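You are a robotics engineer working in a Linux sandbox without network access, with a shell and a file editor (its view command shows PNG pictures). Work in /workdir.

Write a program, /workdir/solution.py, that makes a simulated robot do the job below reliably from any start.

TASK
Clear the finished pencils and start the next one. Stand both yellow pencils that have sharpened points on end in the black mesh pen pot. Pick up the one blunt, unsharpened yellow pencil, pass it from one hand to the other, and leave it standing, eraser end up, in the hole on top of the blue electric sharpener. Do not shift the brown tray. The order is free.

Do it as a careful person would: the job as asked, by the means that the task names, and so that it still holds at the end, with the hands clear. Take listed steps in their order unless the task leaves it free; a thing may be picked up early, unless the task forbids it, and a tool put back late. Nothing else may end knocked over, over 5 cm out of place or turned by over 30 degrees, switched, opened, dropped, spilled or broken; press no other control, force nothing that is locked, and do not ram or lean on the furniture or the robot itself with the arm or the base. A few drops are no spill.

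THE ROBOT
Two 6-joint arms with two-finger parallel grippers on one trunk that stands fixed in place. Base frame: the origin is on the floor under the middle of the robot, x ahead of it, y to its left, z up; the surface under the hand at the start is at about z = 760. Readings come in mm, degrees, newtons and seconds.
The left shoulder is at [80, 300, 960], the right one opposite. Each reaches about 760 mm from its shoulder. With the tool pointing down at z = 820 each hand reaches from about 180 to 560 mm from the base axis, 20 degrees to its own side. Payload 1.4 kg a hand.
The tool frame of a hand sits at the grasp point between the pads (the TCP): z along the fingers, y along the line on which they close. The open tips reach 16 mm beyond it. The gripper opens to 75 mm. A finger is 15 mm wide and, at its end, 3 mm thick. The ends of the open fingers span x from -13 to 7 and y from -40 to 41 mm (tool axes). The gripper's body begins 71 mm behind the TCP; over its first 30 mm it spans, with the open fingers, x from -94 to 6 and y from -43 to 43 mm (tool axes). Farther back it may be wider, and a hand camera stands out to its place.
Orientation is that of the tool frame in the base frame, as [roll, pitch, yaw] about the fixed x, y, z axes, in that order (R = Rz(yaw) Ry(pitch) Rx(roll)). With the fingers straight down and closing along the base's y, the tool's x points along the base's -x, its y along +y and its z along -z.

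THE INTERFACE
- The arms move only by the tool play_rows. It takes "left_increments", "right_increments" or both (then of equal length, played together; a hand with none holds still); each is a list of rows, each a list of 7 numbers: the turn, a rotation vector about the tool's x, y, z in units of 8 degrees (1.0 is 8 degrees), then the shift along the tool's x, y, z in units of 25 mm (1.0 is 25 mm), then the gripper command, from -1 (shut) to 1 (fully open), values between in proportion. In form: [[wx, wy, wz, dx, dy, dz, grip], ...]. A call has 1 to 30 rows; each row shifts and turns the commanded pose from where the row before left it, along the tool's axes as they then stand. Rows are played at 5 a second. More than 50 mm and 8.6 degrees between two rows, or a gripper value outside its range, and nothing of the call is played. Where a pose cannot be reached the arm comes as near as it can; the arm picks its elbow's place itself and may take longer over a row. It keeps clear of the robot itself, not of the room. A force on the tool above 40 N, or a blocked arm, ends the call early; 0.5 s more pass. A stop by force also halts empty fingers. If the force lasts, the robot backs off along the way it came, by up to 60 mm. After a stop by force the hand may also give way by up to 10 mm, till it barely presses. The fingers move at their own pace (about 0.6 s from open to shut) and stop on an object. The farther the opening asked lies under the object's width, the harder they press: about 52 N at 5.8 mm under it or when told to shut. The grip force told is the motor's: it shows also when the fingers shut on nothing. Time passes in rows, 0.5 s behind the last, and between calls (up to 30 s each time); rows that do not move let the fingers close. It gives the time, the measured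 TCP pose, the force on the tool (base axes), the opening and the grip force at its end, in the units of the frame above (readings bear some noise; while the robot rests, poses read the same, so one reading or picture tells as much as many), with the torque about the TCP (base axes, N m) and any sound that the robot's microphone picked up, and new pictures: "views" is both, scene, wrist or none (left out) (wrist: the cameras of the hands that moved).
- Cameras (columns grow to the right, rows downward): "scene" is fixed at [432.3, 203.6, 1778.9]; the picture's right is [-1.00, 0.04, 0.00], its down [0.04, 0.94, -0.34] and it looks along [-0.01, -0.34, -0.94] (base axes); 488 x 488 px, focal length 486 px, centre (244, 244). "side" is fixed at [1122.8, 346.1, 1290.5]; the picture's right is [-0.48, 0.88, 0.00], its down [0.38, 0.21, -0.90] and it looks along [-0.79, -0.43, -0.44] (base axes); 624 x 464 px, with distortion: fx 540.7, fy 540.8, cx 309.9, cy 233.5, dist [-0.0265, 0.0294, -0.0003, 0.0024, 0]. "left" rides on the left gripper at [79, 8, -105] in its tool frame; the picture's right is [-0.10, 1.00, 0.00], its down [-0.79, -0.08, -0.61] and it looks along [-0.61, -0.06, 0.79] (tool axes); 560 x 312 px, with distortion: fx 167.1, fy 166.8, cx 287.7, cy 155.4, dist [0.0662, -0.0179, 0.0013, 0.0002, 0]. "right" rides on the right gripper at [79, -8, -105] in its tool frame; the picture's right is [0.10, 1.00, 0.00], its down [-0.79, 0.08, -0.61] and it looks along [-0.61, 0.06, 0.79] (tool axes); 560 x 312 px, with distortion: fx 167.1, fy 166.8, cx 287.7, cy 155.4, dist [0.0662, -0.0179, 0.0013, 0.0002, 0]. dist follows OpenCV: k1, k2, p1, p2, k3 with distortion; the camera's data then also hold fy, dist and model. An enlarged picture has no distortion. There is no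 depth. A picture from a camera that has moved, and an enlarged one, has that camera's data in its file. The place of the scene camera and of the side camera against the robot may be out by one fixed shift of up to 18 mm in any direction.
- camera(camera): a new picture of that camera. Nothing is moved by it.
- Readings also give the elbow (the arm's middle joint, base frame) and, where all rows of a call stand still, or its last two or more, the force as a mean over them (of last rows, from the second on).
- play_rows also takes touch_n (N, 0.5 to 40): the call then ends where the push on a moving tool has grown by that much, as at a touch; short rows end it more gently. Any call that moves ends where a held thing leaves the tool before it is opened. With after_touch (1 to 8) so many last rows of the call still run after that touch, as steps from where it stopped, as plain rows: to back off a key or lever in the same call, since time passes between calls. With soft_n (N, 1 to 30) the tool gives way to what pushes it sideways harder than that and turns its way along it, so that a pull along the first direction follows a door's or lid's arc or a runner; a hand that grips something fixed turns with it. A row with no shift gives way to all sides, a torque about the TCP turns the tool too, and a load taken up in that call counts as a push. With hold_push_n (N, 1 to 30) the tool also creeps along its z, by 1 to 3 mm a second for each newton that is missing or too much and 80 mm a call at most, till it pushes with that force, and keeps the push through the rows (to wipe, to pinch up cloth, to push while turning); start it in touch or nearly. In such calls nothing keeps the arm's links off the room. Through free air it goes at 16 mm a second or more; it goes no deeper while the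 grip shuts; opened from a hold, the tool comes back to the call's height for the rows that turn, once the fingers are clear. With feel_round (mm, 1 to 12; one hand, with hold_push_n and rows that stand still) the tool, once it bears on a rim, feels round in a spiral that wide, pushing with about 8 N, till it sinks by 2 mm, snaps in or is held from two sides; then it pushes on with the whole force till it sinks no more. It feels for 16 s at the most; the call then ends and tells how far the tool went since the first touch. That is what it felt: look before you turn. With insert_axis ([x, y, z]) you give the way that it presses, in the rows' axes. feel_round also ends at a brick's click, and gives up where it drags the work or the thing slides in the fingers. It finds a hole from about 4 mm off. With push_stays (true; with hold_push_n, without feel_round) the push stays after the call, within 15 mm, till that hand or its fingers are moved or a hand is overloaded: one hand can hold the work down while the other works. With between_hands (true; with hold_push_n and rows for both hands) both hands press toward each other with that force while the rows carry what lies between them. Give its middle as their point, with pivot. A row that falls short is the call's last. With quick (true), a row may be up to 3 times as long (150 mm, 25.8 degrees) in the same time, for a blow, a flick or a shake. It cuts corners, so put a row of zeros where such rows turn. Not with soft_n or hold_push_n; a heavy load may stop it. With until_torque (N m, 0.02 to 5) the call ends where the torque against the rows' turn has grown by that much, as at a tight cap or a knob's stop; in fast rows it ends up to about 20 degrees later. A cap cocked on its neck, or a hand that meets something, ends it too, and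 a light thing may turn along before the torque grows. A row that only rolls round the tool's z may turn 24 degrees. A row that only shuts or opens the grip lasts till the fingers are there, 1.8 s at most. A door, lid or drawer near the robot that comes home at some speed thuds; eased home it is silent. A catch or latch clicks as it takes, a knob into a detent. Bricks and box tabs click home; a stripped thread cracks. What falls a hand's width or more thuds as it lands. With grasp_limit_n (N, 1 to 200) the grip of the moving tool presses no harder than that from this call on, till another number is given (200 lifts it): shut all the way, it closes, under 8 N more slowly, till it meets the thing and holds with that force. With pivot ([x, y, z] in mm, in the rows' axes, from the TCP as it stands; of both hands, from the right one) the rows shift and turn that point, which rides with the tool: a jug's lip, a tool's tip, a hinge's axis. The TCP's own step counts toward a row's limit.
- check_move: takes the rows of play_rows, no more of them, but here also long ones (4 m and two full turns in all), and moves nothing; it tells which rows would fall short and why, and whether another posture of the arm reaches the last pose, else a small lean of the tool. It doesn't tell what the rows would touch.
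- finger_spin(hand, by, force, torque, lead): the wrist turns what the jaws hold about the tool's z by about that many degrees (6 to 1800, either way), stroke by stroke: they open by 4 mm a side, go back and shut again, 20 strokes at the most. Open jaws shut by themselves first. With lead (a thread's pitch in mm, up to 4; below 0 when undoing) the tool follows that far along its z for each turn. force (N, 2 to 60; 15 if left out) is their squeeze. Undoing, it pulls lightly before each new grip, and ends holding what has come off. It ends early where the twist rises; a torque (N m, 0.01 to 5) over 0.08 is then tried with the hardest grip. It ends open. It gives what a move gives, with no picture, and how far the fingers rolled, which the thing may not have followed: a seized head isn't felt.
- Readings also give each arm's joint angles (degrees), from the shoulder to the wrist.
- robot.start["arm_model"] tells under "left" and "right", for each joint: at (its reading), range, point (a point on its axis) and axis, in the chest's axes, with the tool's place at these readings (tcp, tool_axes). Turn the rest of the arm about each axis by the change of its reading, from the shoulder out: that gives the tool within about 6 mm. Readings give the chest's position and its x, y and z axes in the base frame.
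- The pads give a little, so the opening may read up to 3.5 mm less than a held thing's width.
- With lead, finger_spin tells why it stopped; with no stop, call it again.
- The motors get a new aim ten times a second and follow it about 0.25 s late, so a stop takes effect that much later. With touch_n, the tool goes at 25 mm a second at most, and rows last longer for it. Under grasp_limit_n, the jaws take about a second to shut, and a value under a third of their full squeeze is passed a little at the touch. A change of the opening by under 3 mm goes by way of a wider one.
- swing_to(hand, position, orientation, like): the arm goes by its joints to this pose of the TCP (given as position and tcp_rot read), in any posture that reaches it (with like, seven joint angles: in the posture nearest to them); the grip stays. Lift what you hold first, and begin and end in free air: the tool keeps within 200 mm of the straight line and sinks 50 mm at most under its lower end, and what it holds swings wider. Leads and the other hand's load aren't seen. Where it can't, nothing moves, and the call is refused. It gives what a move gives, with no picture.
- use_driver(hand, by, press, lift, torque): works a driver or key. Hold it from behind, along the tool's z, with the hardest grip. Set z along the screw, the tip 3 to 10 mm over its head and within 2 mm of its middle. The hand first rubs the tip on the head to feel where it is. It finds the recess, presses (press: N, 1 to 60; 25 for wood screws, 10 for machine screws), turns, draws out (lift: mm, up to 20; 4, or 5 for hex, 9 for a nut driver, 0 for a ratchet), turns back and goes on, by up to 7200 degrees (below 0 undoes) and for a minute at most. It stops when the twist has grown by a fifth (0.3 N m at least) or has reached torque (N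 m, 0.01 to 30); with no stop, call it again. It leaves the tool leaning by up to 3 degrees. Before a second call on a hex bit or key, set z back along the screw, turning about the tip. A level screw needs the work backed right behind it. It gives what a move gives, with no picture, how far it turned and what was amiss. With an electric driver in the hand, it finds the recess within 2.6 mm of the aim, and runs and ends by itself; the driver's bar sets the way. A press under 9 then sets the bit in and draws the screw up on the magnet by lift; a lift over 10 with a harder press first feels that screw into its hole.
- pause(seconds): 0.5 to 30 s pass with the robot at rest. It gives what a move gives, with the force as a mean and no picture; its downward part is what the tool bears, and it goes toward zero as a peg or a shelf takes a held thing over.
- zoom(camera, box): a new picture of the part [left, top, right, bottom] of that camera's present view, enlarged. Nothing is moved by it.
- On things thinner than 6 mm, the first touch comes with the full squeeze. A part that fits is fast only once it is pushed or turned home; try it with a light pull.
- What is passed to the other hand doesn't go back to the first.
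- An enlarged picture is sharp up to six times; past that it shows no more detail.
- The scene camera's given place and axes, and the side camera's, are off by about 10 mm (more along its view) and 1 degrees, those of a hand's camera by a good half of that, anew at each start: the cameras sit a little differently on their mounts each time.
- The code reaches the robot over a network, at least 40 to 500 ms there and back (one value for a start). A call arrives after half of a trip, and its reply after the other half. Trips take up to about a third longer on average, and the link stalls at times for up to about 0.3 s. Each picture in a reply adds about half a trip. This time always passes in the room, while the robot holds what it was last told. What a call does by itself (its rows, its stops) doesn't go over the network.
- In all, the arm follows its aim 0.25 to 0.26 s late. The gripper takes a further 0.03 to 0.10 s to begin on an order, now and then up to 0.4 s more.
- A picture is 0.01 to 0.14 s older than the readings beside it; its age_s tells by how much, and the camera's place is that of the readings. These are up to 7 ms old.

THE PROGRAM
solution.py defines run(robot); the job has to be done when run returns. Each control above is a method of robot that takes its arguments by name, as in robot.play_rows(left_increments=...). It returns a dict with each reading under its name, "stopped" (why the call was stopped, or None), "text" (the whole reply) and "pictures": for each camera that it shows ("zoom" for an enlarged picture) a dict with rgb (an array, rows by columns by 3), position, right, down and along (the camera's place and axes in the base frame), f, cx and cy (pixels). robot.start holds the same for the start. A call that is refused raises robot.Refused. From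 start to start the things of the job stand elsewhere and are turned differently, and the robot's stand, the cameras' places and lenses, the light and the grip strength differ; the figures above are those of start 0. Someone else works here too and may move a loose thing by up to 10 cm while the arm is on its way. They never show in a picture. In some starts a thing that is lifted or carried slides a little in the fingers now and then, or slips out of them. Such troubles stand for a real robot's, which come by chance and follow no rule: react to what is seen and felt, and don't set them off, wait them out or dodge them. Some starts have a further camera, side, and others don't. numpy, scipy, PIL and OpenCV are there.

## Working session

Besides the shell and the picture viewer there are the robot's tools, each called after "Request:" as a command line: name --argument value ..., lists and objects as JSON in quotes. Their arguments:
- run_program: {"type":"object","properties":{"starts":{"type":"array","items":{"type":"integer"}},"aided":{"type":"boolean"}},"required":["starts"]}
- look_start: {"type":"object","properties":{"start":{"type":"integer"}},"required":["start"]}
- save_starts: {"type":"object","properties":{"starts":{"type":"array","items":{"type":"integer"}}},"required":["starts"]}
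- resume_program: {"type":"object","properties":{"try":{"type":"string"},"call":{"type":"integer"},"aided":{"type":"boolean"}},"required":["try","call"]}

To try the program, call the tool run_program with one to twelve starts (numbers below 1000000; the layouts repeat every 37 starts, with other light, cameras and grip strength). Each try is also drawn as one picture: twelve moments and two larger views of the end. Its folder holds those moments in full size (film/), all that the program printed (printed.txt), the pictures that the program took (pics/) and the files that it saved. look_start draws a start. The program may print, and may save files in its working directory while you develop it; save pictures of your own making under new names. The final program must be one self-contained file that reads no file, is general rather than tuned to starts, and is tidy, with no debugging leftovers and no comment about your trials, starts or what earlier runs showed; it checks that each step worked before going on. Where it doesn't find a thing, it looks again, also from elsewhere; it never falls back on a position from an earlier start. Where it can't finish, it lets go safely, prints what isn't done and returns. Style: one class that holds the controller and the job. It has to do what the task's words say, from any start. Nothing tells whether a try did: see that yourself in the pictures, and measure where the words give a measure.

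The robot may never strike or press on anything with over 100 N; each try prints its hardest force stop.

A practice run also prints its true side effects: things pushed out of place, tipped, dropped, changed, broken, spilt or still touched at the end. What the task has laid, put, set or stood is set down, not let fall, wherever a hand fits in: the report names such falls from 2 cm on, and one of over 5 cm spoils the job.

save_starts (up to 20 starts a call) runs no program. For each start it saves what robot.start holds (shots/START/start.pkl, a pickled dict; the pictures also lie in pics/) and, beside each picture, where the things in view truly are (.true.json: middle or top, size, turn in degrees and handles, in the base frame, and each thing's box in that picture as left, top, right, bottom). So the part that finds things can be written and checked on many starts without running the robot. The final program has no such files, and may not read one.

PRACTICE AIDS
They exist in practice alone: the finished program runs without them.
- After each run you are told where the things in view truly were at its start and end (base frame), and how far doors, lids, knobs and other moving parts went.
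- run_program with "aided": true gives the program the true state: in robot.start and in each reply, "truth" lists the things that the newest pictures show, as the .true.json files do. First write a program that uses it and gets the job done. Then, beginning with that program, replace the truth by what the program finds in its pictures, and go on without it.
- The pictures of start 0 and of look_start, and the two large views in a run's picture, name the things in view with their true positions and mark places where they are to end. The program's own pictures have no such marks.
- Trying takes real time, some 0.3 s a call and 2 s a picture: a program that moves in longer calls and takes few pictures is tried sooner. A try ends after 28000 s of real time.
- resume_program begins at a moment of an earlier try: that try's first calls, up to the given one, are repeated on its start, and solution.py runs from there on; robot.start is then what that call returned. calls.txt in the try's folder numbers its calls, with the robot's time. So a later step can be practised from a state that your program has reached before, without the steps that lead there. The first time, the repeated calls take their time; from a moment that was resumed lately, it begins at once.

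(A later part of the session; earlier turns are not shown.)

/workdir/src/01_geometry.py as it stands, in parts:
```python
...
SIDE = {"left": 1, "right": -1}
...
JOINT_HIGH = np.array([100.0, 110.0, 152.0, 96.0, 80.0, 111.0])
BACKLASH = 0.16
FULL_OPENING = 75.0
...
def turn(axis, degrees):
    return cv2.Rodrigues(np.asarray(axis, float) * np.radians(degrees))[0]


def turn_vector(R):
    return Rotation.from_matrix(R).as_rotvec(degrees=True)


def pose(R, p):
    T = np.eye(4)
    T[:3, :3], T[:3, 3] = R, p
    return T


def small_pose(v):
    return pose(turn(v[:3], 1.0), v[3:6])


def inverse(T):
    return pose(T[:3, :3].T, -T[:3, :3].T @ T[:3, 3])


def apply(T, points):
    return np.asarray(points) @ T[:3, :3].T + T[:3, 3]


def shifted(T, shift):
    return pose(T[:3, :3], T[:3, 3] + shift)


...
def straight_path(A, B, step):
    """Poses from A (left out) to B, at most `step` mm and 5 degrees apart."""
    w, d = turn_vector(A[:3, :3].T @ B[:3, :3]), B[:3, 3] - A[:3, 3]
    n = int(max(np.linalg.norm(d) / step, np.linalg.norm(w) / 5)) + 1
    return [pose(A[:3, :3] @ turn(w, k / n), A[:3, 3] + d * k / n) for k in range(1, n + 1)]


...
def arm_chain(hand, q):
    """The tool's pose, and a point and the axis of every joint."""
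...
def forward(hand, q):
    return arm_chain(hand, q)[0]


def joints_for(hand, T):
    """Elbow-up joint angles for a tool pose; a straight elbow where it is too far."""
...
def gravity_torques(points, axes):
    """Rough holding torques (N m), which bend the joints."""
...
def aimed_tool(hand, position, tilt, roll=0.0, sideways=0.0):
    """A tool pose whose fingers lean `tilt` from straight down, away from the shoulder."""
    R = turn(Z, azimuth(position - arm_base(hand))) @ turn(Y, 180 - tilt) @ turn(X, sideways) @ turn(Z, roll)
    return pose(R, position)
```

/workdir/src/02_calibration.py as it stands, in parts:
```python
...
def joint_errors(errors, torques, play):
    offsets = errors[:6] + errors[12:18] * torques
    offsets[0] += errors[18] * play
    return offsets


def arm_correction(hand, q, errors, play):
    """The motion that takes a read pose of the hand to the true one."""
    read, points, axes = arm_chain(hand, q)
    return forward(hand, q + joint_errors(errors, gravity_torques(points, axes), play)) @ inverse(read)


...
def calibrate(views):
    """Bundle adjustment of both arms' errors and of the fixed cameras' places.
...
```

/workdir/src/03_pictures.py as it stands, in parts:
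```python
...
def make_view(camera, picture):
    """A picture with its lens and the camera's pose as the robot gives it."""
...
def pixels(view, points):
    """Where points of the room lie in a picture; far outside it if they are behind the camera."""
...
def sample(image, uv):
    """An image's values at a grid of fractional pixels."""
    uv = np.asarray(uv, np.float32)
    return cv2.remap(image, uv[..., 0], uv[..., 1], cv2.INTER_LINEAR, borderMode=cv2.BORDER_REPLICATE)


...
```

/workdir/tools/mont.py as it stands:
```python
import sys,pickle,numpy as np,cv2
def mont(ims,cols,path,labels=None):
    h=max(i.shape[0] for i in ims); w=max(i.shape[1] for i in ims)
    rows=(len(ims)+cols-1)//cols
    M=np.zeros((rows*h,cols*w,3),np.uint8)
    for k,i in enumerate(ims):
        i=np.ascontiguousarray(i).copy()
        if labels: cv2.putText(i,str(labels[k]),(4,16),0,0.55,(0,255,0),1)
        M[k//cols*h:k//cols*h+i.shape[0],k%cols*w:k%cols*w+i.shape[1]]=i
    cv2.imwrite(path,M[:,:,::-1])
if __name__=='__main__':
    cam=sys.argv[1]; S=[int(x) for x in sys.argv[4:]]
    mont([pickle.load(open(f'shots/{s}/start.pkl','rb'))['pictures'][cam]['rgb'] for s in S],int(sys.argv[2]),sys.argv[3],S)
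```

```bash
cd /workdir; cat > src/06_control.py <<'E'
# ----------------------------------------------------------------- the job

class Trouble(Exception):
    """A step did not come out as planned."""


class PencilJob:
    def __init__(self, robot):
        self.robot = robot
        self.now = robot.start
        self.errors = {hand: ERROR_GUESS.copy() for hand in SIDE}
        self.slack = {hand: 0.0 for hand in SIDE}
        self.aim = {hand: self.read_pose(hand) for hand in SIDE}
        self.opening = {hand: FULL_OPENING for hand in SIDE}
        self.fixed_cameras = {name: None for name in robot.start["pictures"] if name not in SIDE}

    # ------------------------------------------------------------ readings

    def read_pose(self, hand):
        R = Rotation.from_euler("xyz", self.now[hand + "_tcp_rot"], degrees=True).as_matrix()
        return pose(R, self.now[hand + "_position"])

    def read_joints(self, hand):
        return joints_for(hand, self.read_pose(hand))

    def correction(self, hand):
        return arm_correction(hand, self.read_joints(hand), self.errors[hand], self.slack[hand])

    def tool(self, hand):
        """Where the hand truly is."""
        return self.correction(hand) @ self.read_pose(hand)

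    def take_readings(self, reply):
        before = {hand: self.read_joints(hand)[0] for hand in SIDE}
        self.now = reply
        for hand in SIDE:
            moved = self.read_joints(hand)[0] - before[hand]
            self.slack[hand] = np.clip(self.slack[hand] - moved / BACKLASH, -1, 1)

    def placed(self, view):
        """The view with its camera's true pose."""
        camera = view.camera
        if camera in SIDE:
            view.q, view.play, view.tool = self.read_joints(camera), self.slack[camera], self.tool(camera)
            view.T = self.correction(camera) @ view.given @ small_pose(self.errors[camera][6:12])
        elif self.fixed_cameras[camera] is not None:
            view.T = self.fixed_cameras[camera]
        return view

    def picture(self, camera):
        return self.placed(make_view(camera, self.robot.camera(camera=camera)["pictures"][camera]))

    def zoom(self, camera, box):
        return self.placed(make_view(camera, self.robot.zoom(camera=camera, box=[int(b) for b in box])["pictures"]["zoom"]))

    # -------------------------------------------------------------- motion

    def play(self, hand, path, rest=2, **options):
        """Run the hand along true joint angles, leading each joint by its friction."""
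        before = self.read_joints(hand)
        lead = joints_for(hand, self.aim[hand]) - before
        slack, aims = self.slack[hand], []
        last = joints_for(hand, self.tool(hand))[0]
        for true in path:
            if abs(true[0] - last) > 0.04:
                slack, last = -np.sign(true[0] - last), true[0]
            q = true - joint_errors(self.errors[hand], gravity_torques(*arm_chain(hand, true)[1:]), slack)
            way = np.sign(q - before) * (np.abs(q - before) > 0.04)
            ahead = np.clip(lead * way, FRICTION, 2 * FRICTION) if len(path) == 1 else FRICTION
            lead = np.where(way == 0, lead + before - q, way * ahead)
            aims.append(forward(hand, q + lead))
            before = q
        aims = aims or [self.aim[hand]]
        return self.send(hand, aims + aims[-1:] * rest, **options)

    def send(self, hand, aims, **options):
        """Play commanded poses; returns why the call was stopped, or None."""
        for first in range(0, len(aims), 30):
            rows = []
            for T in aims[first:first + 30]:
                step = inverse(self.aim[hand]) @ T
                rows.append([*turn_vector(step[:3, :3]) / 8, *step[:3, 3] / 25, 2 * self.opening[hand] / FULL_OPENING - 1])
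                self.aim[hand] = T
            self.take_readings(self.robot.play_rows(**{hand + "_increments": np.array(rows).tolist()}, **options))
            if self.now["stopped"]:
                self.aim[hand] = self.read_pose(hand)
                return self.now["stopped"]
        return None

    def line(self, hand, goal, step=25.0, **options):
        return self.play(hand, [joints_for(hand, T) for T in straight_path(self.tool(hand), goal, step)], **options)

    def set_opening(self, hand, width, rest=3, **options):
        self.opening[hand] = width
        return self.play(hand, [], rest, **options)

E
cat >> src/01_geometry.py <<'E'
def joint_path(hand, start, goal):
    """Joint angles from start (left out) to goal, in steps that fit a row."""
    n = int(np.abs(goal - start).max() / 5) + 1
    while True:
        path = np.linspace(start, goal, n + 1)
        poses = np.array([forward(hand, q) for q in path])
        shift = np.linalg.norm(np.diff(poses[:, :3, 3], axis=0), axis=1).max()
        swing = np.linalg.norm(turn_vector(poses[:-1, :3, :3].transpose(0, 2, 1) @ poses[1:, :3, :3]), axis=1).max()
        excess = max(shift / 34, swing / 5.5)
        if excess <= 1:
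            return list(path[1:])
        n = int(n * excess) + 1


E
sed -i 's/^BACKLASH = 0.16/BACKLASH = 0.16\nFRICTION = np.array([0.19, 0.55, 0.5, 0.32, 0.26, 0.34])/' src/01_geometry.py
cat > dev/rec.py <<'E'

import pickle
np.set_printoptions(suppress=True,linewidth=170,precision=1)
SURVEY=[(310,-220,990,15,-70,-40),(420,-250,1050,60,-90,-10),(470,-80,985,15,-90,20),(560,20,1020,60,-80,25),(650,-110,990,60,-50,-30),(290,-300,1090,35,-20,-15),(410,40,990,30,20,-40),(290,-60,990,60,50,30),(560,40,1000,45,80,35),(570,-270,1050,60,90,-40),(550,-310,990,25,40,-30),(420,-280,990,40,-10,40)]
def mirrored(hand,x,y,z,tilt,roll,side):
    s=-SIDE[hand]; return aimed_tool(hand,np.array([x,y*s,z],float),tilt,roll*s,side*s)
class Exp(PencilJob):
    log=[]
    def go(s,h,T): return s.play(h,joint_path(h,joints_for(h,s.tool(h)),joints_for(h,T)))
    def park(s,h): s.go(h,mirrored(h,290,-500,1060,45,0,0))
    def survey(s):
        for h in SIDE:
            s.line(h,shifted(s.tool(h),90*Z)); s.park(h)
        views=[s.picture(c) for c in s.fixed_cameras]
        for h in SIDE:
            for a in SURVEY:
                s.go(h,mirrored(h,*a)); views.append(s.picture(h))
            s.park(h)
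        s.errors,P,ag=calibrate(views); print(ag,s.errors)
        for v,T in zip(views,P):
            v.T=T; s.keep('survey',v)
            if v.camera not in SIDE: s.fixed_cameras[v.camera]=T
    def keep(s,tag,v): s.log.append((tag,dict(vars(v)),{h:s.tool(h) for h in SIDE},s.now.get('truth')))
    def save(s): pickle.dump((s.log,s.errors,s.robot.start.get('truth')),open('log.pkl','wb'))
    def err(s,h,T,tag=''):
        A=s.tool(h); print(tag,'err',A[:3,3]-T[:3,3],turn_vector(A[:3,:3]@T[:3,:3].T),'lead',(joints_for(h,s.aim[h])-s.read_joints(h)).round(2).tolist(),'F',s.now[h+'_force'],s.now['stopped'])
E
cat > dev/e3.py <<'E'
def run(robot):
    s=Exp(robot); s.survey(); h='right'
    s.keep('scene',s.picture('scene'))
    for p,t in (((450,-100,900),0),((600,-200,950),40),((500,-50,1070),60)):
        T=aimed_tool(h,np.array(p,float),t); s.go(h,T); s.err(h,T,'go')
        for k in range(3): s.line(h,T); s.err(h,T,' fix')
        for d in ([1,0,0],[0,1.5,0],[0,0,-2],[0,0,-40]):
            T=shifted(T,d); s.line(h,T,5); s.err(h,T,f' step{d}')
    # hand model pictures
    for name,R in (('side',turn(Y,90)@turn(Z,90)),('top',turn(Y,90))):
        T=pose(turn(Z,40)@R,[560,110,1030]); s.go(h,T)
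        for o in (75,7):
            s.set_opening(h,o); v=s.picture('scene'); c=pixels(v,apply(s.tool(h),[-30,0,-110])); s.keep(name,s.zoom('scene',[c[0]-120,c[1]-120,c[0]+120,c[1]+120]))
    s.set_opening(h,20)
    T=aimed_tool(h,np.array([440,-90,900.]),0); s.go(h,T)
    T=shifted(T,[0,0,-105]); s.line(h,T); s.line(h,T); s.err(h,T,'hover')
    for touch in (3,6):
        s.line(h,shifted(T,[0,0,-30]),3,touch_n=touch); s.err(h,T,'touch'); print('tip z',s.tool(h)[2,3]-16); print(s.now['text'][:300])
        s.send(h,[s.aim[h]]*3); s.err(h,T,'rest')
        s.line(h,T); s.err(h,T,'back'); s.line(h,T); s.err(h,T,'back')
    for k in range(12):
        G=shifted(T,[0,0,-10-1.5*k])
        if k==0: s.line(h,G,3)
        else: s.send(h,[shifted(s.aim[h],[0,0,-1.5])]*2)
        print(round(G[2,3]-16,1),round(s.tool(h)[2,3]-16,1),s.now[h+'_force'],s.tool(h)[:2,3])
    s.line(h,shifted(T,[0,0,100])); s.err(h,shifted(T,[0,0,100]),'up')
    s.save()
E
cat src/0[1236]*.py dev/rec.py dev/e3.py > solution.py
python3 - <<'E'
exec(open('/workdir/solution.py').read())
qs=[joints_for('right',mirrored('right',*a)) for a in [(290,-500,1060,45,0,0)]+SURVEY+[(290,-500,1060,45,0,0)]]
print(qs[0])
for a,b in zip(qs,qs[1:]):
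    P=joint_path('right',a,b); print(len(P),round(min(apply(forward('right',q),[[0,40,16],[0,-40,16],[79,0,-105],[-94,90,-60],[-94,-90,-60],[0,90,-60],[0,-90,-60]])[:,2].min() for q in P)),end=' | ')
for a in (turn(Y,90)@turn(Z,90),turn(Y,90)): print(joints_for('right',pose(turn(Z,40)@a,[560,110,1030])))
E
```

```text
[-41.  -22.2  99.2  58.   -0.    0. ]
27 977 | 13 953 | 15 960 | 12 953 | 15 947 | 14 980 | 15 952 | 19 953 | 18 966 | 19 948 | 11 953 | 18 938 | 13 961 | [ 33.9  40.8  80.1 -30.9  -6.1  90. ]
[ 39.1  35.9  77.5 -23.3  -0.9   0. ]
```

Request:
run_program --starts '[0]' --aided true

```text
start 0: the program ran to its end; ended at 244 s after 120 calls; force stops 0; side effects: none; picture: runs/005_start0/film.png
truly, at the start (base frame, mm): sharpened pencil middle [364.0, -19.0, 764.0], turned 146.0 degrees; pen pot top [728.0, -79.0, 764.0], turned 29.0 degrees; sharpened pencil middle [534.0, -202.0, 820.0], turned -173.0 degrees; unsharpened pencil middle [544.0, -295.0, 821.0], turned 2.0 degrees; electric sharpener hole top [423.0, 141.0, 872.0], turned -96.0 degrees; steel ruler middle [403.0, -321.0, 780.0], turned -90.0 degrees; shavings bin middle [410.0, 153.0, 859.0], turned -96.0 degrees; hole punch lever middle [525.0, -388.0, 846.0], turned to -0.0 degrees (shut 0.0, open 16.0); sharpener rotor middle [423.0, 141.0, 874.0], turned to -0.0 degrees (shut 0.0, open 360.0); pencil tray middle [535.0, -312.0, 802.0], turned -90.0 degrees; sharpener lead middle [498.0, 222.0, 771.0]; electric pencil sharpener middle [423.0, 141.0, 840.0], turned -96.0 degrees; hole punch middle [535.0, -388.0, 807.0], turned -90.0 degrees; eraser middle [360.0, 440.0, 766.0], turned -65.0 degrees; small barrel plug middle [414.0, 87.0, 781.0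], turned -6.0 degrees; square work board middle [611.0, -351.0, 782.0], turned -89.0 degrees
truly, at the end (base frame, mm): sharpened pencil middle [364.0, -19.0, 764.0], turned 146.0 degrees; pen pot top [728.0, -79.0, 764.0], turned 29.0 degrees; sharpened pencil middle [534.0, -202.0, 820.0], turned -173.0 degrees; unsharpened pencil middle [544.0, -295.0, 821.0], turned 2.0 degrees; electric sharpener hole top [423.0, 141.0, 872.0], turned -96.0 degrees; small barrel plug middle [414.0, 87.0, 781.0], turned -6.0 degrees; electric pencil sharpener middle [423.0, 141.0, 840.0], turned -96.0 degrees; sharpener rotor middle [423.0, 141.0, 874.0], turned to -0.0 degrees (shut 0.0, open 360.0); shavings bin middle [410.0, 153.0, 859.0], turned -96.0 degrees; steel ruler middle [403.0, -321.0, 780.0], turned -90.0 degrees; pencil tray middle [535.0, -312.0, 802.0], turned -90.0 degrees; extension cord middle [484.0, 131.0, 710.0]; pen pot middle [728.0, -79.0, 809.0], turned 29.0 degrees; eraser middle [360.0, 440.0, 766.0], turned -65.0 degrees; hole punch lever middle [525.0, -388.0, 846.0], turned to -0.0 degrees (shut 0.0, open 16.0); hole punch middle [535.0, -388.0, 807.0], turned -90.0 degrees
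truly, parts that move: hole punch lever turns from 0 (shut) to 16 (open) degrees: -0 at the start, -0 to -0 on the way, -0 at the end; sharpener rotor turns from 0 (shut) to 360 (open) degrees: -0 at the start, -0 to -0 on the way, -0 at the end; clamp lever turns from -3 (shut) to 75 (open) degrees: -0.5 at the start, -0.5 to -0.5 on the way, -0.5 at the end
0.17] F [0.5, 0.8, 1.3] None
touch err [-1.2 -0.9 -1.4] [-0.2  0.3  0.1] lead [0.0, 0.0, 0.0, 0.0, 0.0, 0.0] F [-1.4, -0.1, -0.4] stopped in row 2 (right hand): the force on the tool changed by as much as was asked; the commanded pose now lies on the row's line, as far along as the tool got
tip z 777.5842872630238
t: 219.2
left_position: [286.6, 500.4, 1058.2]
left_tcp_rot: [179.7, 44.8, -139.1]
left_force: [-0.4, -0.5, -0.1]
left_torque: [-0.01, 0.02, 0.05]
left_grip_width: 74.9
left_finger_force: 0.0
left_joint angles: [-41.5, -22.6, 0.0, 113.5, 44.3, 89.9, -0.4]
left_elbow: [-0.9, 247.9, 1203.9]
right_posi
rest err [-1.2 -0.9 -1.4] [-0.2  0.3  0.1] lead [0.0, 0.0, 0.0, 0.0, 0.0, 0.0] F [-0.6, -0.8, 0.2] None
back err [0.9 0.6 1.4] [ 0.  -0.1 -0.2] lead [-0.03, -0.62, -0.03, -0.31, -0.0, 0.13] F [-0.8, -0.6, -1.4] None
back err [0.8 0.1 0.4] [-0.  -0.1 -0. ] lead [-0.05, -0.68, 0.71, -0.4, -0.1, -0.37] F [9.0, 4.6, -0.9] None
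touch err [-1.5 -1.2 -1.6] [-0.2  0.5  0.1] lead [0.0, 0.0, 0.0, 0.0, 0.0, 0.0] F [-7.9, -3.7, -0.3] stopped in row 2 (right hand): the force on the tool changed by as much as was asked; the commanded pose now lies on the row's line, as far along as the tool got
tip z 777.3732586630089
t: 224.4
left_position: [286.7, 500.3, 1058.2]
left_tcp_rot: [179.6, 44.8, -139.2]
left_force: [0.5, -0.2, 0.0]
left_torque: [0.02, 0.02, -0.02]
left_grip_width: 74.9
left_finger_force: 0.0
left_joint angles: [-41.4, -22.6, 0.0, 113.5, 44.3, 90.0, -0.4]
left_elbow: [-0.9, 247.9, 1203.9]
right_positi
rest err [-1.4 -1.4 -1.4] [-0.3  0.4  0.1] lead [-0.01, 0.02, 0.02, -0.03, -0.1, -0.01] F [-3.1, -1.5, -0.5] None
back err [1.6 0.6 0.3] [ 0.  -0.3 -0.1] lead [-0.12, -0.65, 0.35, -0.25, -0.35, 0.28] F [0.3, 0.7, 0.5] None
back err [-1.3 -0.8  0.4] [-0.1  0.4  0.2] lead [-0.01, -0.72, 0.63, -0.17, -0.24, -0.08] F [1.9, 0.6, 0.4] None
769.0 767.9 [-2.3, -1.5, 2.3] [438.4 -90.5]
767.5 767.1 [-1.3, -0.8, 1.3] [439.2 -90.2]
766.0 766.5 [0.2, -0.2, 2.1] [439.8 -89.8]
764.5 765.1 [-0.7, -0.3, 1.2] [439.8 -89.8]
763.0 763.1 [0.3, -0.5, 1.1] [439.5 -89.9]
761.5 761.4 [-0.4, 0.2, 2.1] [439.6 -89.9]
760.0 760.1 [-0.4, 0.1, 2.1] [439.7 -89.8]
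758.5 757.1 [-4.3, -2.4, 0.8] [439.4 -90.2]
757.0 756.0 [1.3, 0.7, 1.2] [439.  -90.3]
755.5 755.5 [-1.1, -0.6, 1.8] [439.3 -90.2]
754.0 754.1 [-1.4, -0.6, 2.7] [439.1 -90.3]
752.5 753.9 [-0.2, -0.6, 2.2] [439.  -90.2]
up err [-1.8 -0.8 -6.6] [-0.3  0.9  0. ] lead [-0.04, -0.04, -1.1, 0.59, -0.23, 0.36] F [-1.4, -0.9, -2.0] None
```

```bash
cd /workdir; cat $(ls -d runs/*/ | tail -1)printed.txt
```

```text
[20. 24. 13. 47. 23. 37. 14. 47. 14. 21. 52. 35. 43. 17. 34. 73. 62. 52. 26. 57.  3. 30. 51. 59. 80. 33.] {'left': array([-0.5,  1. , -0.4, -2.1, -0.8,  2.8, -0.3,  0.2,  0.3, -0.4, -0.9,  2.8,  0. ,  0. ,  0. ,  0.3,  0.1,  0. ,  0.1]), 'right': array([ 0.2,  0.6, -0.4, -1. ,  1.3, -0.5, -0.2, -0.7, -0.5, -4.3,  2.8, -9.7,  0. ,  0. ,  0.1,  0.2,  0.6,  0. ,  0.1])}
go err [-0.9 -0.5  1.4] [0.  0.2 0.9] lead [0.15, 0.69, -0.46, -0.01, -0.15, 0.02] F [-7.5, -3.7, -0.5] None
 fix err [-1.2 -0.4 -3.2] [-0.1  0.3  0.2] lead [0.16, 0.75, -0.4, 0.19, 0.27, 0.47] F [-1.8, -0.1, 0.5] None
 fix err [-1.3 -0.  -0.2] [-0.3  0.2 -0.1] lead [0.07, 0.71, -0.53, 0.06, 0.08, 0.21] F [-1.8, -1.2, -0.9] None
 fix err [ 0.1  0.1 -0.3] [0.  0.2 0. ] lead [-0.16, 0.48, -0.1, -0.59, -0.15, -0.29] F [-5.2, -2.5, -1.3] None
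 step[1, 0, 0] err [-0.8 -1.2 -0.2] [-0.2  0.2 -0.1] lead [-0.08, 0.68, -0.82, 0.28, 0.17, -0.3] F [-5.0, -2.3, -1.3] None
 step[0, 1.5, 0] err [ 0.3 -0.6  2.2] [ 0.  -0.1 -0.3] lead [0.3, 0.75, -0.44, -0.06, -0.25, 0.11] F [-5.6, -3.7, -1.7] None
 step[0, 0, -2] err [-0.6 -0.9 -3.1] [0.  0.4 0.2] lead [0.42, 0.69, -0.16, 0.07, -0.05, -0.07] F [-0.1, 0.3, 0.9] None
 step[0, 0, -40] err [-1.  -0.1 -1. ] [0.1 0.2 0.3] lead [0.3, 0.66, 0.03, -0.1, -0.05, -0.08] F [0.5, -0.8, 0.2] None
go err [-0.4 -0.3 -2.6] [-0.1  0.5  0.2] lead [-0.12, -0.93, 0.76, -0.69, -0.05, -0.01] F [4.9, 1.7, 0.4] None
 fix err [-0.1 -0.6 -1.1] [-0.1  0.2 -0.2] lead [0.26, -1.07, 0.81, -0.73, 0.14, 0.28] F [6.1, 0.7, 0.8] None
 fix err [-0.8 -0.2 -0.7] [-0.1  0.1  0.2] lead [0.26, -0.96, 0.5, -0.53, -0.13, -0.09] F [5.5, 0.9, 0.3] None
 fix err [-0.4 -0.1  1.9] [-0.   0.2 -0.2] lead [0.16, 0.49, 0.09, -0.4, 0.11, 0.13] F [-5.3, -1.9, -1.3] None
 step[1, 0, 0] err [-0.4 -0.2  1.1] [ 0.1 -0.2 -0.1] lead [-0.16, 0.87, 0.11, -0.11, -0.23, -0.45] F [0.3, 1.2, 1.8] None
 step[0, 1.5, 0] err [-1.1 -1.6 -3.6] [-0.3  0.6  0.2] lead [0.31, 0.53, -0.45, -0.09, 0.29, -0.11] F [-5.8, -0.9, -2.0] None
 step[0, 0, -2] err [-0.5  0.3 -3.7] [ 0.1  0.3 -0.1] lead [0.31, -0.73, 0.08, 0.0, 0.33, 0.15] F [5.6, 1.1, 0.9] None
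 step[0, 0, -40] err [-1.6  0.9  1.4] [-0.1  0.4 -0.1] lead [0.16, 0.66, 0.84, -1.14, 0.09, 0.11] F [0.5, 0.3, 1.7] None
go err [-0.1 -0.9 -1.1] [-0.5  0.2 -0. ] lead [0.18, -0.69, 0.72, -0.81, 0.15, -0.06] F [3.1, 0.9, 1.2] None
 fix err [-1.   0.4 -0.5] [-0.1  0.2  0.4] lead [0.19, -0.68, 0.74, -0.88, 0.06, 0.52] F [2.7, 1.6, 0.7] None
 fix err [-0.8 -0.1 -0.4] [-0.1  0.2 -0. ] lead [0.13, -0.66, 0.74, -0.9, 0.17, 0.52] F [2.5, 1.7, 1.9] None
 fix err [-1.1 -0.4 -0.7] [ 0.2  0.1 -0.1] lead [-0.23, -0.42, 0.24, -0.42, -0.29, 0.27] F [2.5, 3.2, 1.9] None
 step[1, 0, 0] err [-0.1 -0.5  0.7] [-0.3  0.1  0.2] lead [-0.18, 0.48, -0.11, -0.22, -0.18, -0.05] F [-6.9, -3.6, -4.4] None
 step[0, 1.5, 0] err [ 0.2 -1.3 -0.4] [-0.1 -0.1  0. ] lead [0.33, 0.65, 0.29, -0.22, 0.32, 0.54] F [1.2, -0.3, 2.8] None
 step[0, 0, -2] err [-0.5  0.2 -0.8] [-0.1  0.3 -0.1] lead [0.29, 0.54, 0.66, -0.67, 0.29, 0.4] F [0.8, -0.5, 1.1] None
 step[0, 0, -40] err [-0.6 -0.7 -0.7] [ 0.1  0.5 -0.5] lead [-0.24, 0.51, 0.66, -0.82, 0.06, -0.03] F [-0.5, 0.6, 1.8] None
hover err [-0.5 -0.6 -0.6] [-0.1  0.2  0.1] lead [-0.17, 0.59, -0.45, 0.18, 0.27, -0.17] F [0.5, 0.8, 1.3] None
touch err [-1.2 -0.9 -1.4] [-0.2  0.3  0.1] lead [0.0, 0.0, 0.0, 0.0, 0.0, 0.0] F [-1.4, -0.1, -0.4] stopped in row 2 (right hand): the force on the tool changed by as much as was asked; the commanded pose now lies on the row's line, as far along as the tool got
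tip z 777.5842872630238
t: 219.2
left_position: [286.6, 500.4, 1058.2]
left_tcp_rot: [179.7, 44.8, -139.1]
left_force: [-0.4, -0.5, -0.1]
left_torque: [-0.01, 0.02, 0.05]
left_grip_width: 74.9
left_finger_force: 0.0
left_joint angles: [-41.5, -22.6, 0.0, 113.5, 44.3, 89.9, -0.4]
left_elbow: [-0.9, 247.9, 1203.9]
right_posi
rest err [-1.2 -0.9 -1.4] [-0.2  0.3  0.1] lead [0.0, 0.0, 0.0, 0.0, 0.0, 0.0] F [-0.6, -0.8, 0.2] None
back err [0.9 0.6 1.4] [ 0.  -0.1 -0.2] lead [-0.03, -0.62, -0.03, -0.31, -0.0, 0.13] F [-0.8, -0.6, -1.4] None
back err [0.8 0.1 0.4] [-0.  -0.1 -0. ] lead [-0.05, -0.68, 0.71, -0.4, -0.1, -0.37] F [9.0, 4.6, -0.9] None
touch err [-1.5 -1.2 -1.6] [-0.2  0.5  0.1] lead [0.0, 0.0, 0.0, 0.0, 0.0, 0.0] F [-7.9, -3.7, -0.3] stopped in row 2 (right hand): the force on the tool changed by as much as was asked; the commanded pose now lies on the row's line, as far along as the tool got
tip z 777.3732586630089
t: 224.4
left_position: [286.7, 500.3, 1058.2]
left_tcp_rot: [179.6, 44.8, -139.2]
left_force: [0.5, -0.2, 0.0]
left_torque: [0.02, 0.02, -0.02]
left_grip_width: 74.9
left_finger_force: 0.0
left_joint angles: [-41.4, -22.6, 0.0, 113.5, 44.3, 90.0, -0.4]
left_elbow: [-0.9, 247.9, 1203.9]
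right_positi
rest err [-1.4 -1.4 -1.4] [-0.3  0.4  0.1] lead [-0.01, 0.02, 0.02, -0.03, -0.1, -0.01] F [-3.1, -1.5, -0.5] None
back err [1.6 0.6 0.3] [ 0.  -0.3 -0.1] lead [-0.12, -0.65, 0.35, -0.25, -0.35, 0.28] F [0.3, 0.7, 0.5] None
back err [-1.3 -0.8  0.4] [-0.1  0.4  0.2] lead [-0.01, -0.72, 0.63, -0.17, -0.24, -0.08] F [1.9, 0.6, 0.4] None
769.0 767.9 [-2.3, -1.5, 2.3] [438.4 -90.5]
767.5 767.1 [-1.3, -0.8, 1.3] [439.2 -90.2]
766.0 766.5 [0.2, -0.2, 2.1] [439.8 -89.8]
764.5 765.1 [-0.7, -0.3, 1.2] [439.8 -89.8]
763.0 763.1 [0.3, -0.5, 1.1] [439.5 -89.9]
761.5 761.4 [-0.4, 0.2, 2.1] [439.6 -89.9]
760.0 760.1 [-0.4, 0.1, 2.1] [439.7 -89.8]
758.5 757.1 [-4.3, -2.4, 0.8] [439.4 -90.2]
757.0 756.0 [1.3, 0.7, 1.2] [439.  -90.3]
755.5 755.5 [-1.1, -0.6, 1.8] [439.3 -90.2]
754.0 754.1 [-1.4, -0.6, 2.7] [439.1 -90.3]
752.5 753.9 [-0.2, -0.6, 2.2] [439.  -90.2]
up err [-1.8 -0.8 -6.6] [-0.3  0.9  0. ] lead [-0.04, -0.04, -1.1, 0.59, -0.23, 0.36] F [-1.4, -0.9, -2.0] None
```

```bash
cd /workdir; cat > tools/lib.py <<'E'
import sys,pickle,glob,time,os
for f in sorted(glob.glob('/workdir/src/0[1-5]*.py')): exec(compile(open(f).read(),f,'exec'))
sys.path.insert(0,'/workdir/tools')
from mont import mont
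np.set_printoptions(suppress=True,linewidth=170,precision=1)
def load(run):
    d=run if os.path.isdir(str(run)) else glob.glob(f'/workdir/runs/{run}*')[0]
    log,E,truth=pickle.load(open(d+'/log.pkl','rb'))[:3]
    return [(t,SimpleNamespace(**v),tools,tr) for t,v,tools,tr in log],E,truth
def poly(im,uv,col=(0,255,0)):
    cv2.polylines(im,[(np.asarray(uv)*8).astype(np.int32)],False,col,1,cv2.LINE_AA,3)
E
cat > /tmp/a.py <<'E'
exec(open('tools/lib.py').read())
log,E,truth=load('005')
ims=[]
for t,v,tools,_ in log[14:26]:
    im=v.rgb.copy(); outline = [[0, -50, 22], [0, 50, 22], [10, 95, -58], [0, 62, -105], [0, -62, -105], [10, -95, -58]]
    poly(im,pixels(v,apply(v.tool,outline))); ims.append(im)
mont(ims,3,'view/a.png')
ims=[]
for t,v,tools,_ in log[27:]:
    T=tools['right']; a=0 if t=='side' else 1
    g=np.zeros((560,480,3)); u,w=np.meshgrid(np.arange(480)/1.6-150,30-np.arange(560)/1.6); g[...,a]=u; g[...,2]=w
    if a: g[...,0]=-44
    im=(255*(sample(v.rgb,pixels(v,apply(T,g)))/255.)**0.5).astype(np.uint8)
    for k in range(-150,151,50): cv2.line(im,(int((k+150)*1.6),0),(int((k+150)*1.6),560),(0,160,0) if k else (255,0,0),1)
    for k in range(0,-320,-50): cv2.line(im,(0,int((30-k)*1.6)),(480,int((30-k)*1.6)),(0,160,0),1)
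    ims.append(im); print(apply(inverse(T),v.T[:3,3]))
mont(ims,4,'view/b.png')
E
python3 /tmp/a.py
```

```text
[131.1 723.5 -31.4]
[131.8 723.  -31.5]
[-726.4  128.2  -36.6]
[-725.5  128.7  -35.9]
```

View /workdir/view/a.png

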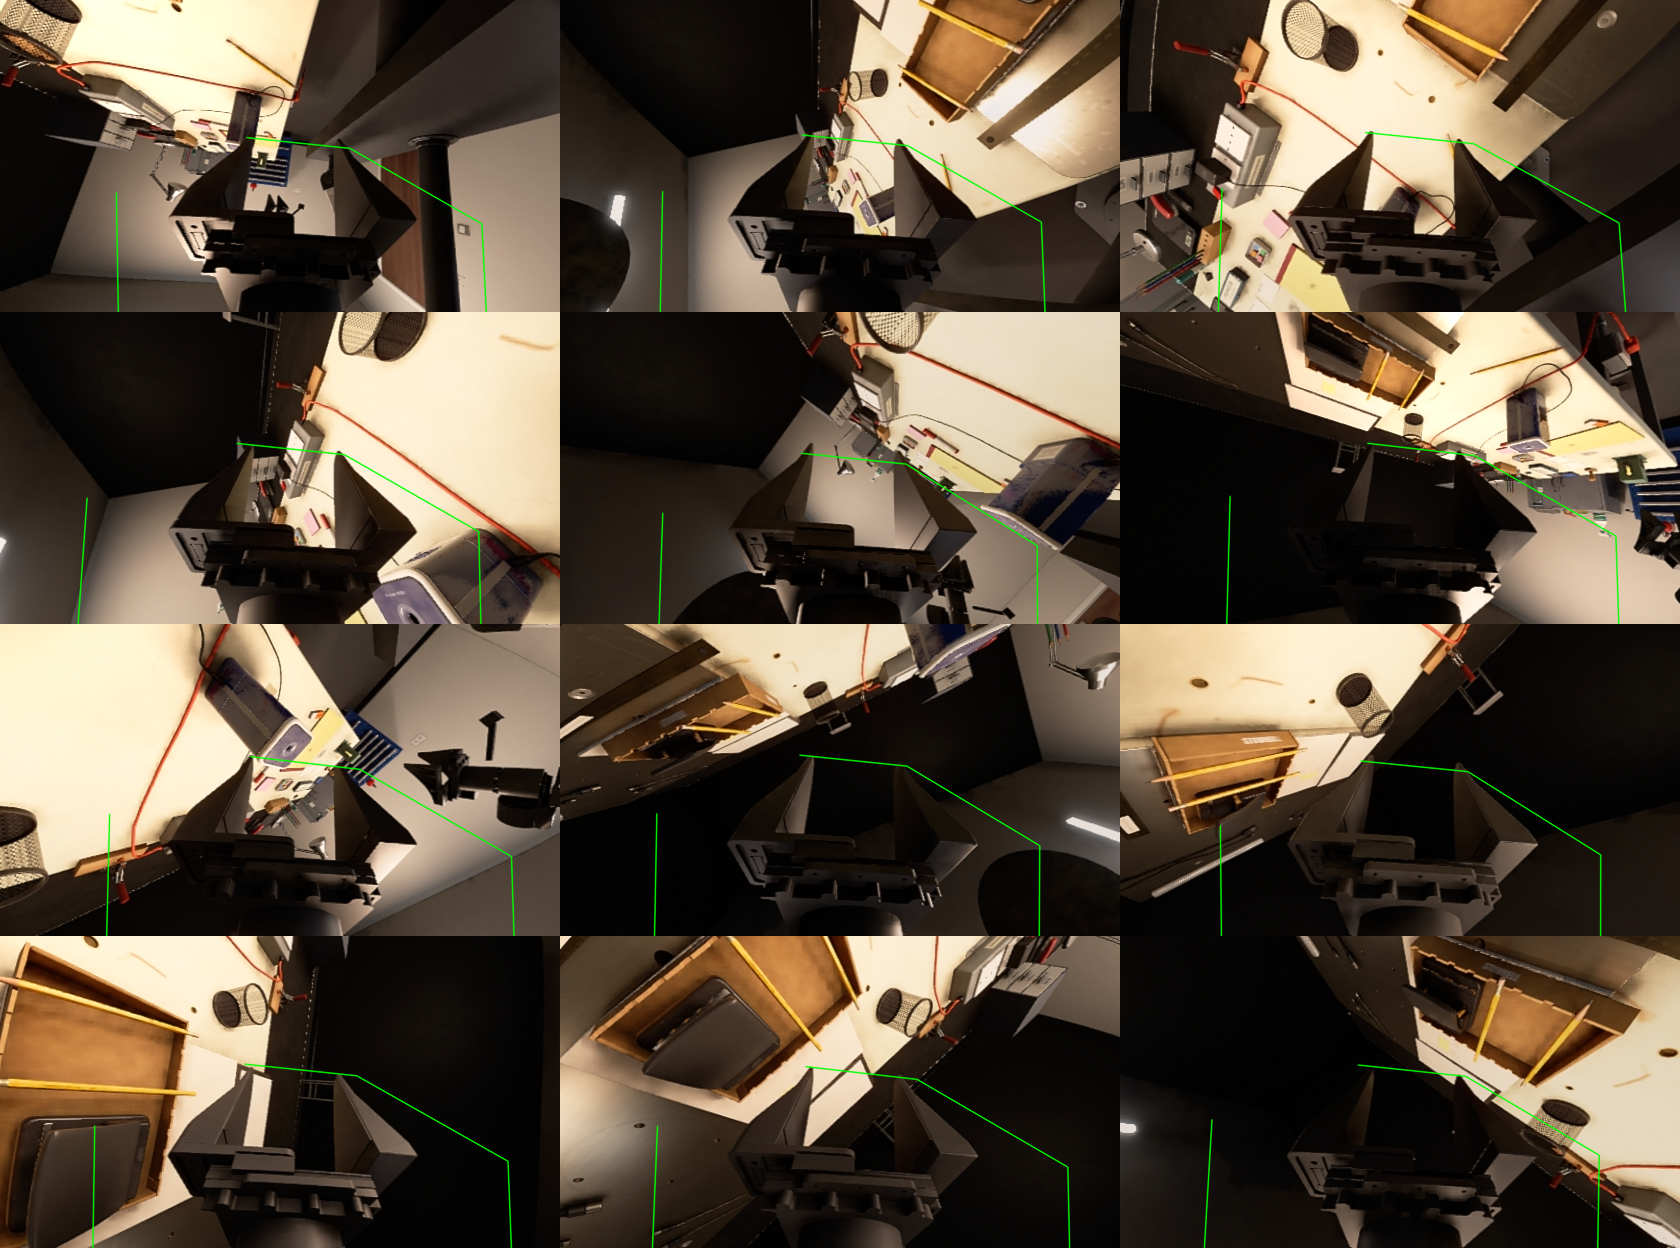

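View /workdir/view/b.png

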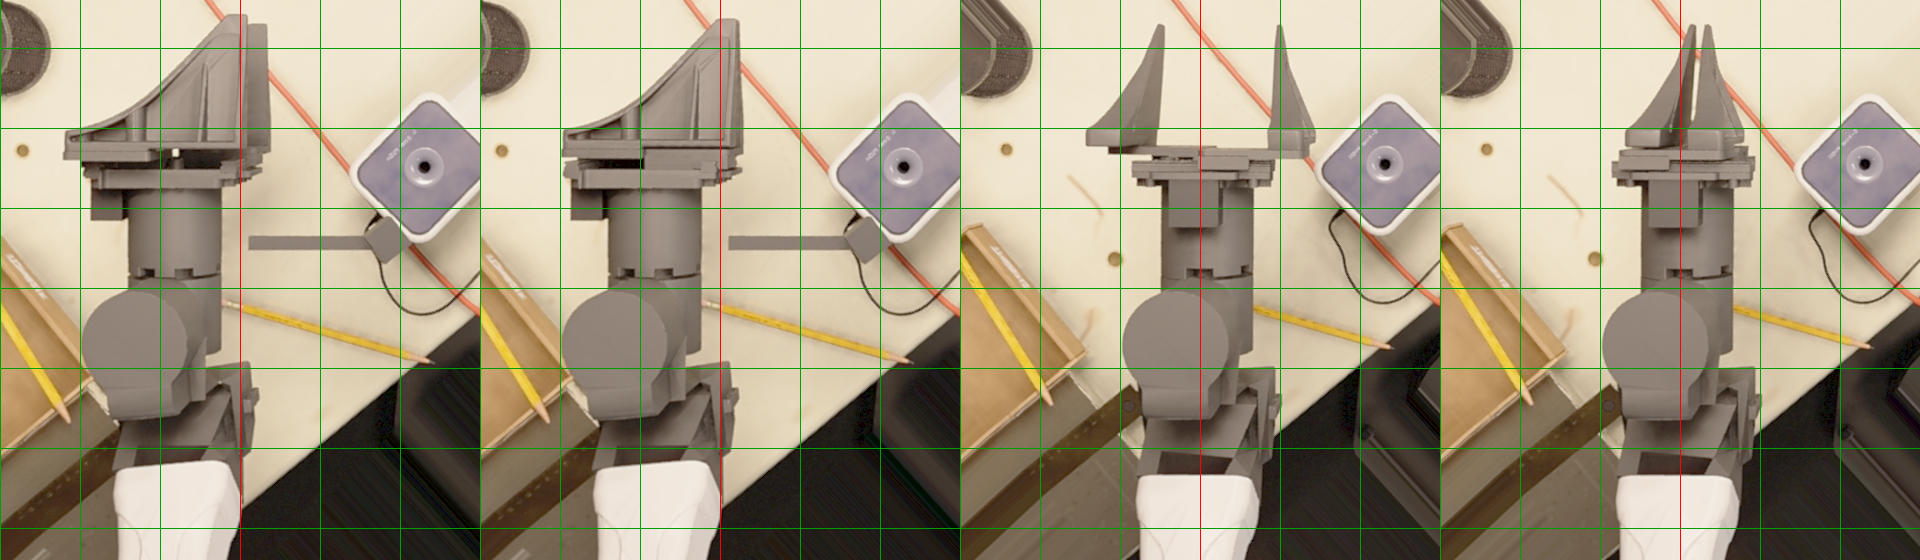

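```bash
cd /workdir; ls; wc -l src/* dev/* tools/*; ls runs
```

```text
dev
pics
runs
shots
solution.py
src
start0
tools
view
  161 src/01_geometry.py
  163 src/02_calibration.py
   54 src/03_pictures.py
   96 src/06_control.py
   78 dev/base.py
   22 dev/e1.py
   16 dev/e2.py
   27 dev/e3.py
   26 dev/rec.py
   38 tools/ba.py
   37 tools/fit.py
   11 tools/lib.py
   12 tools/m.py
   13 tools/mont.py
   35 tools/ov.py
   44 tools/sfm.py
   13 tools/summ.py
   17 tools/tcal.py
  863 total
003_start0
004_start0
004_start37
005_start0
```

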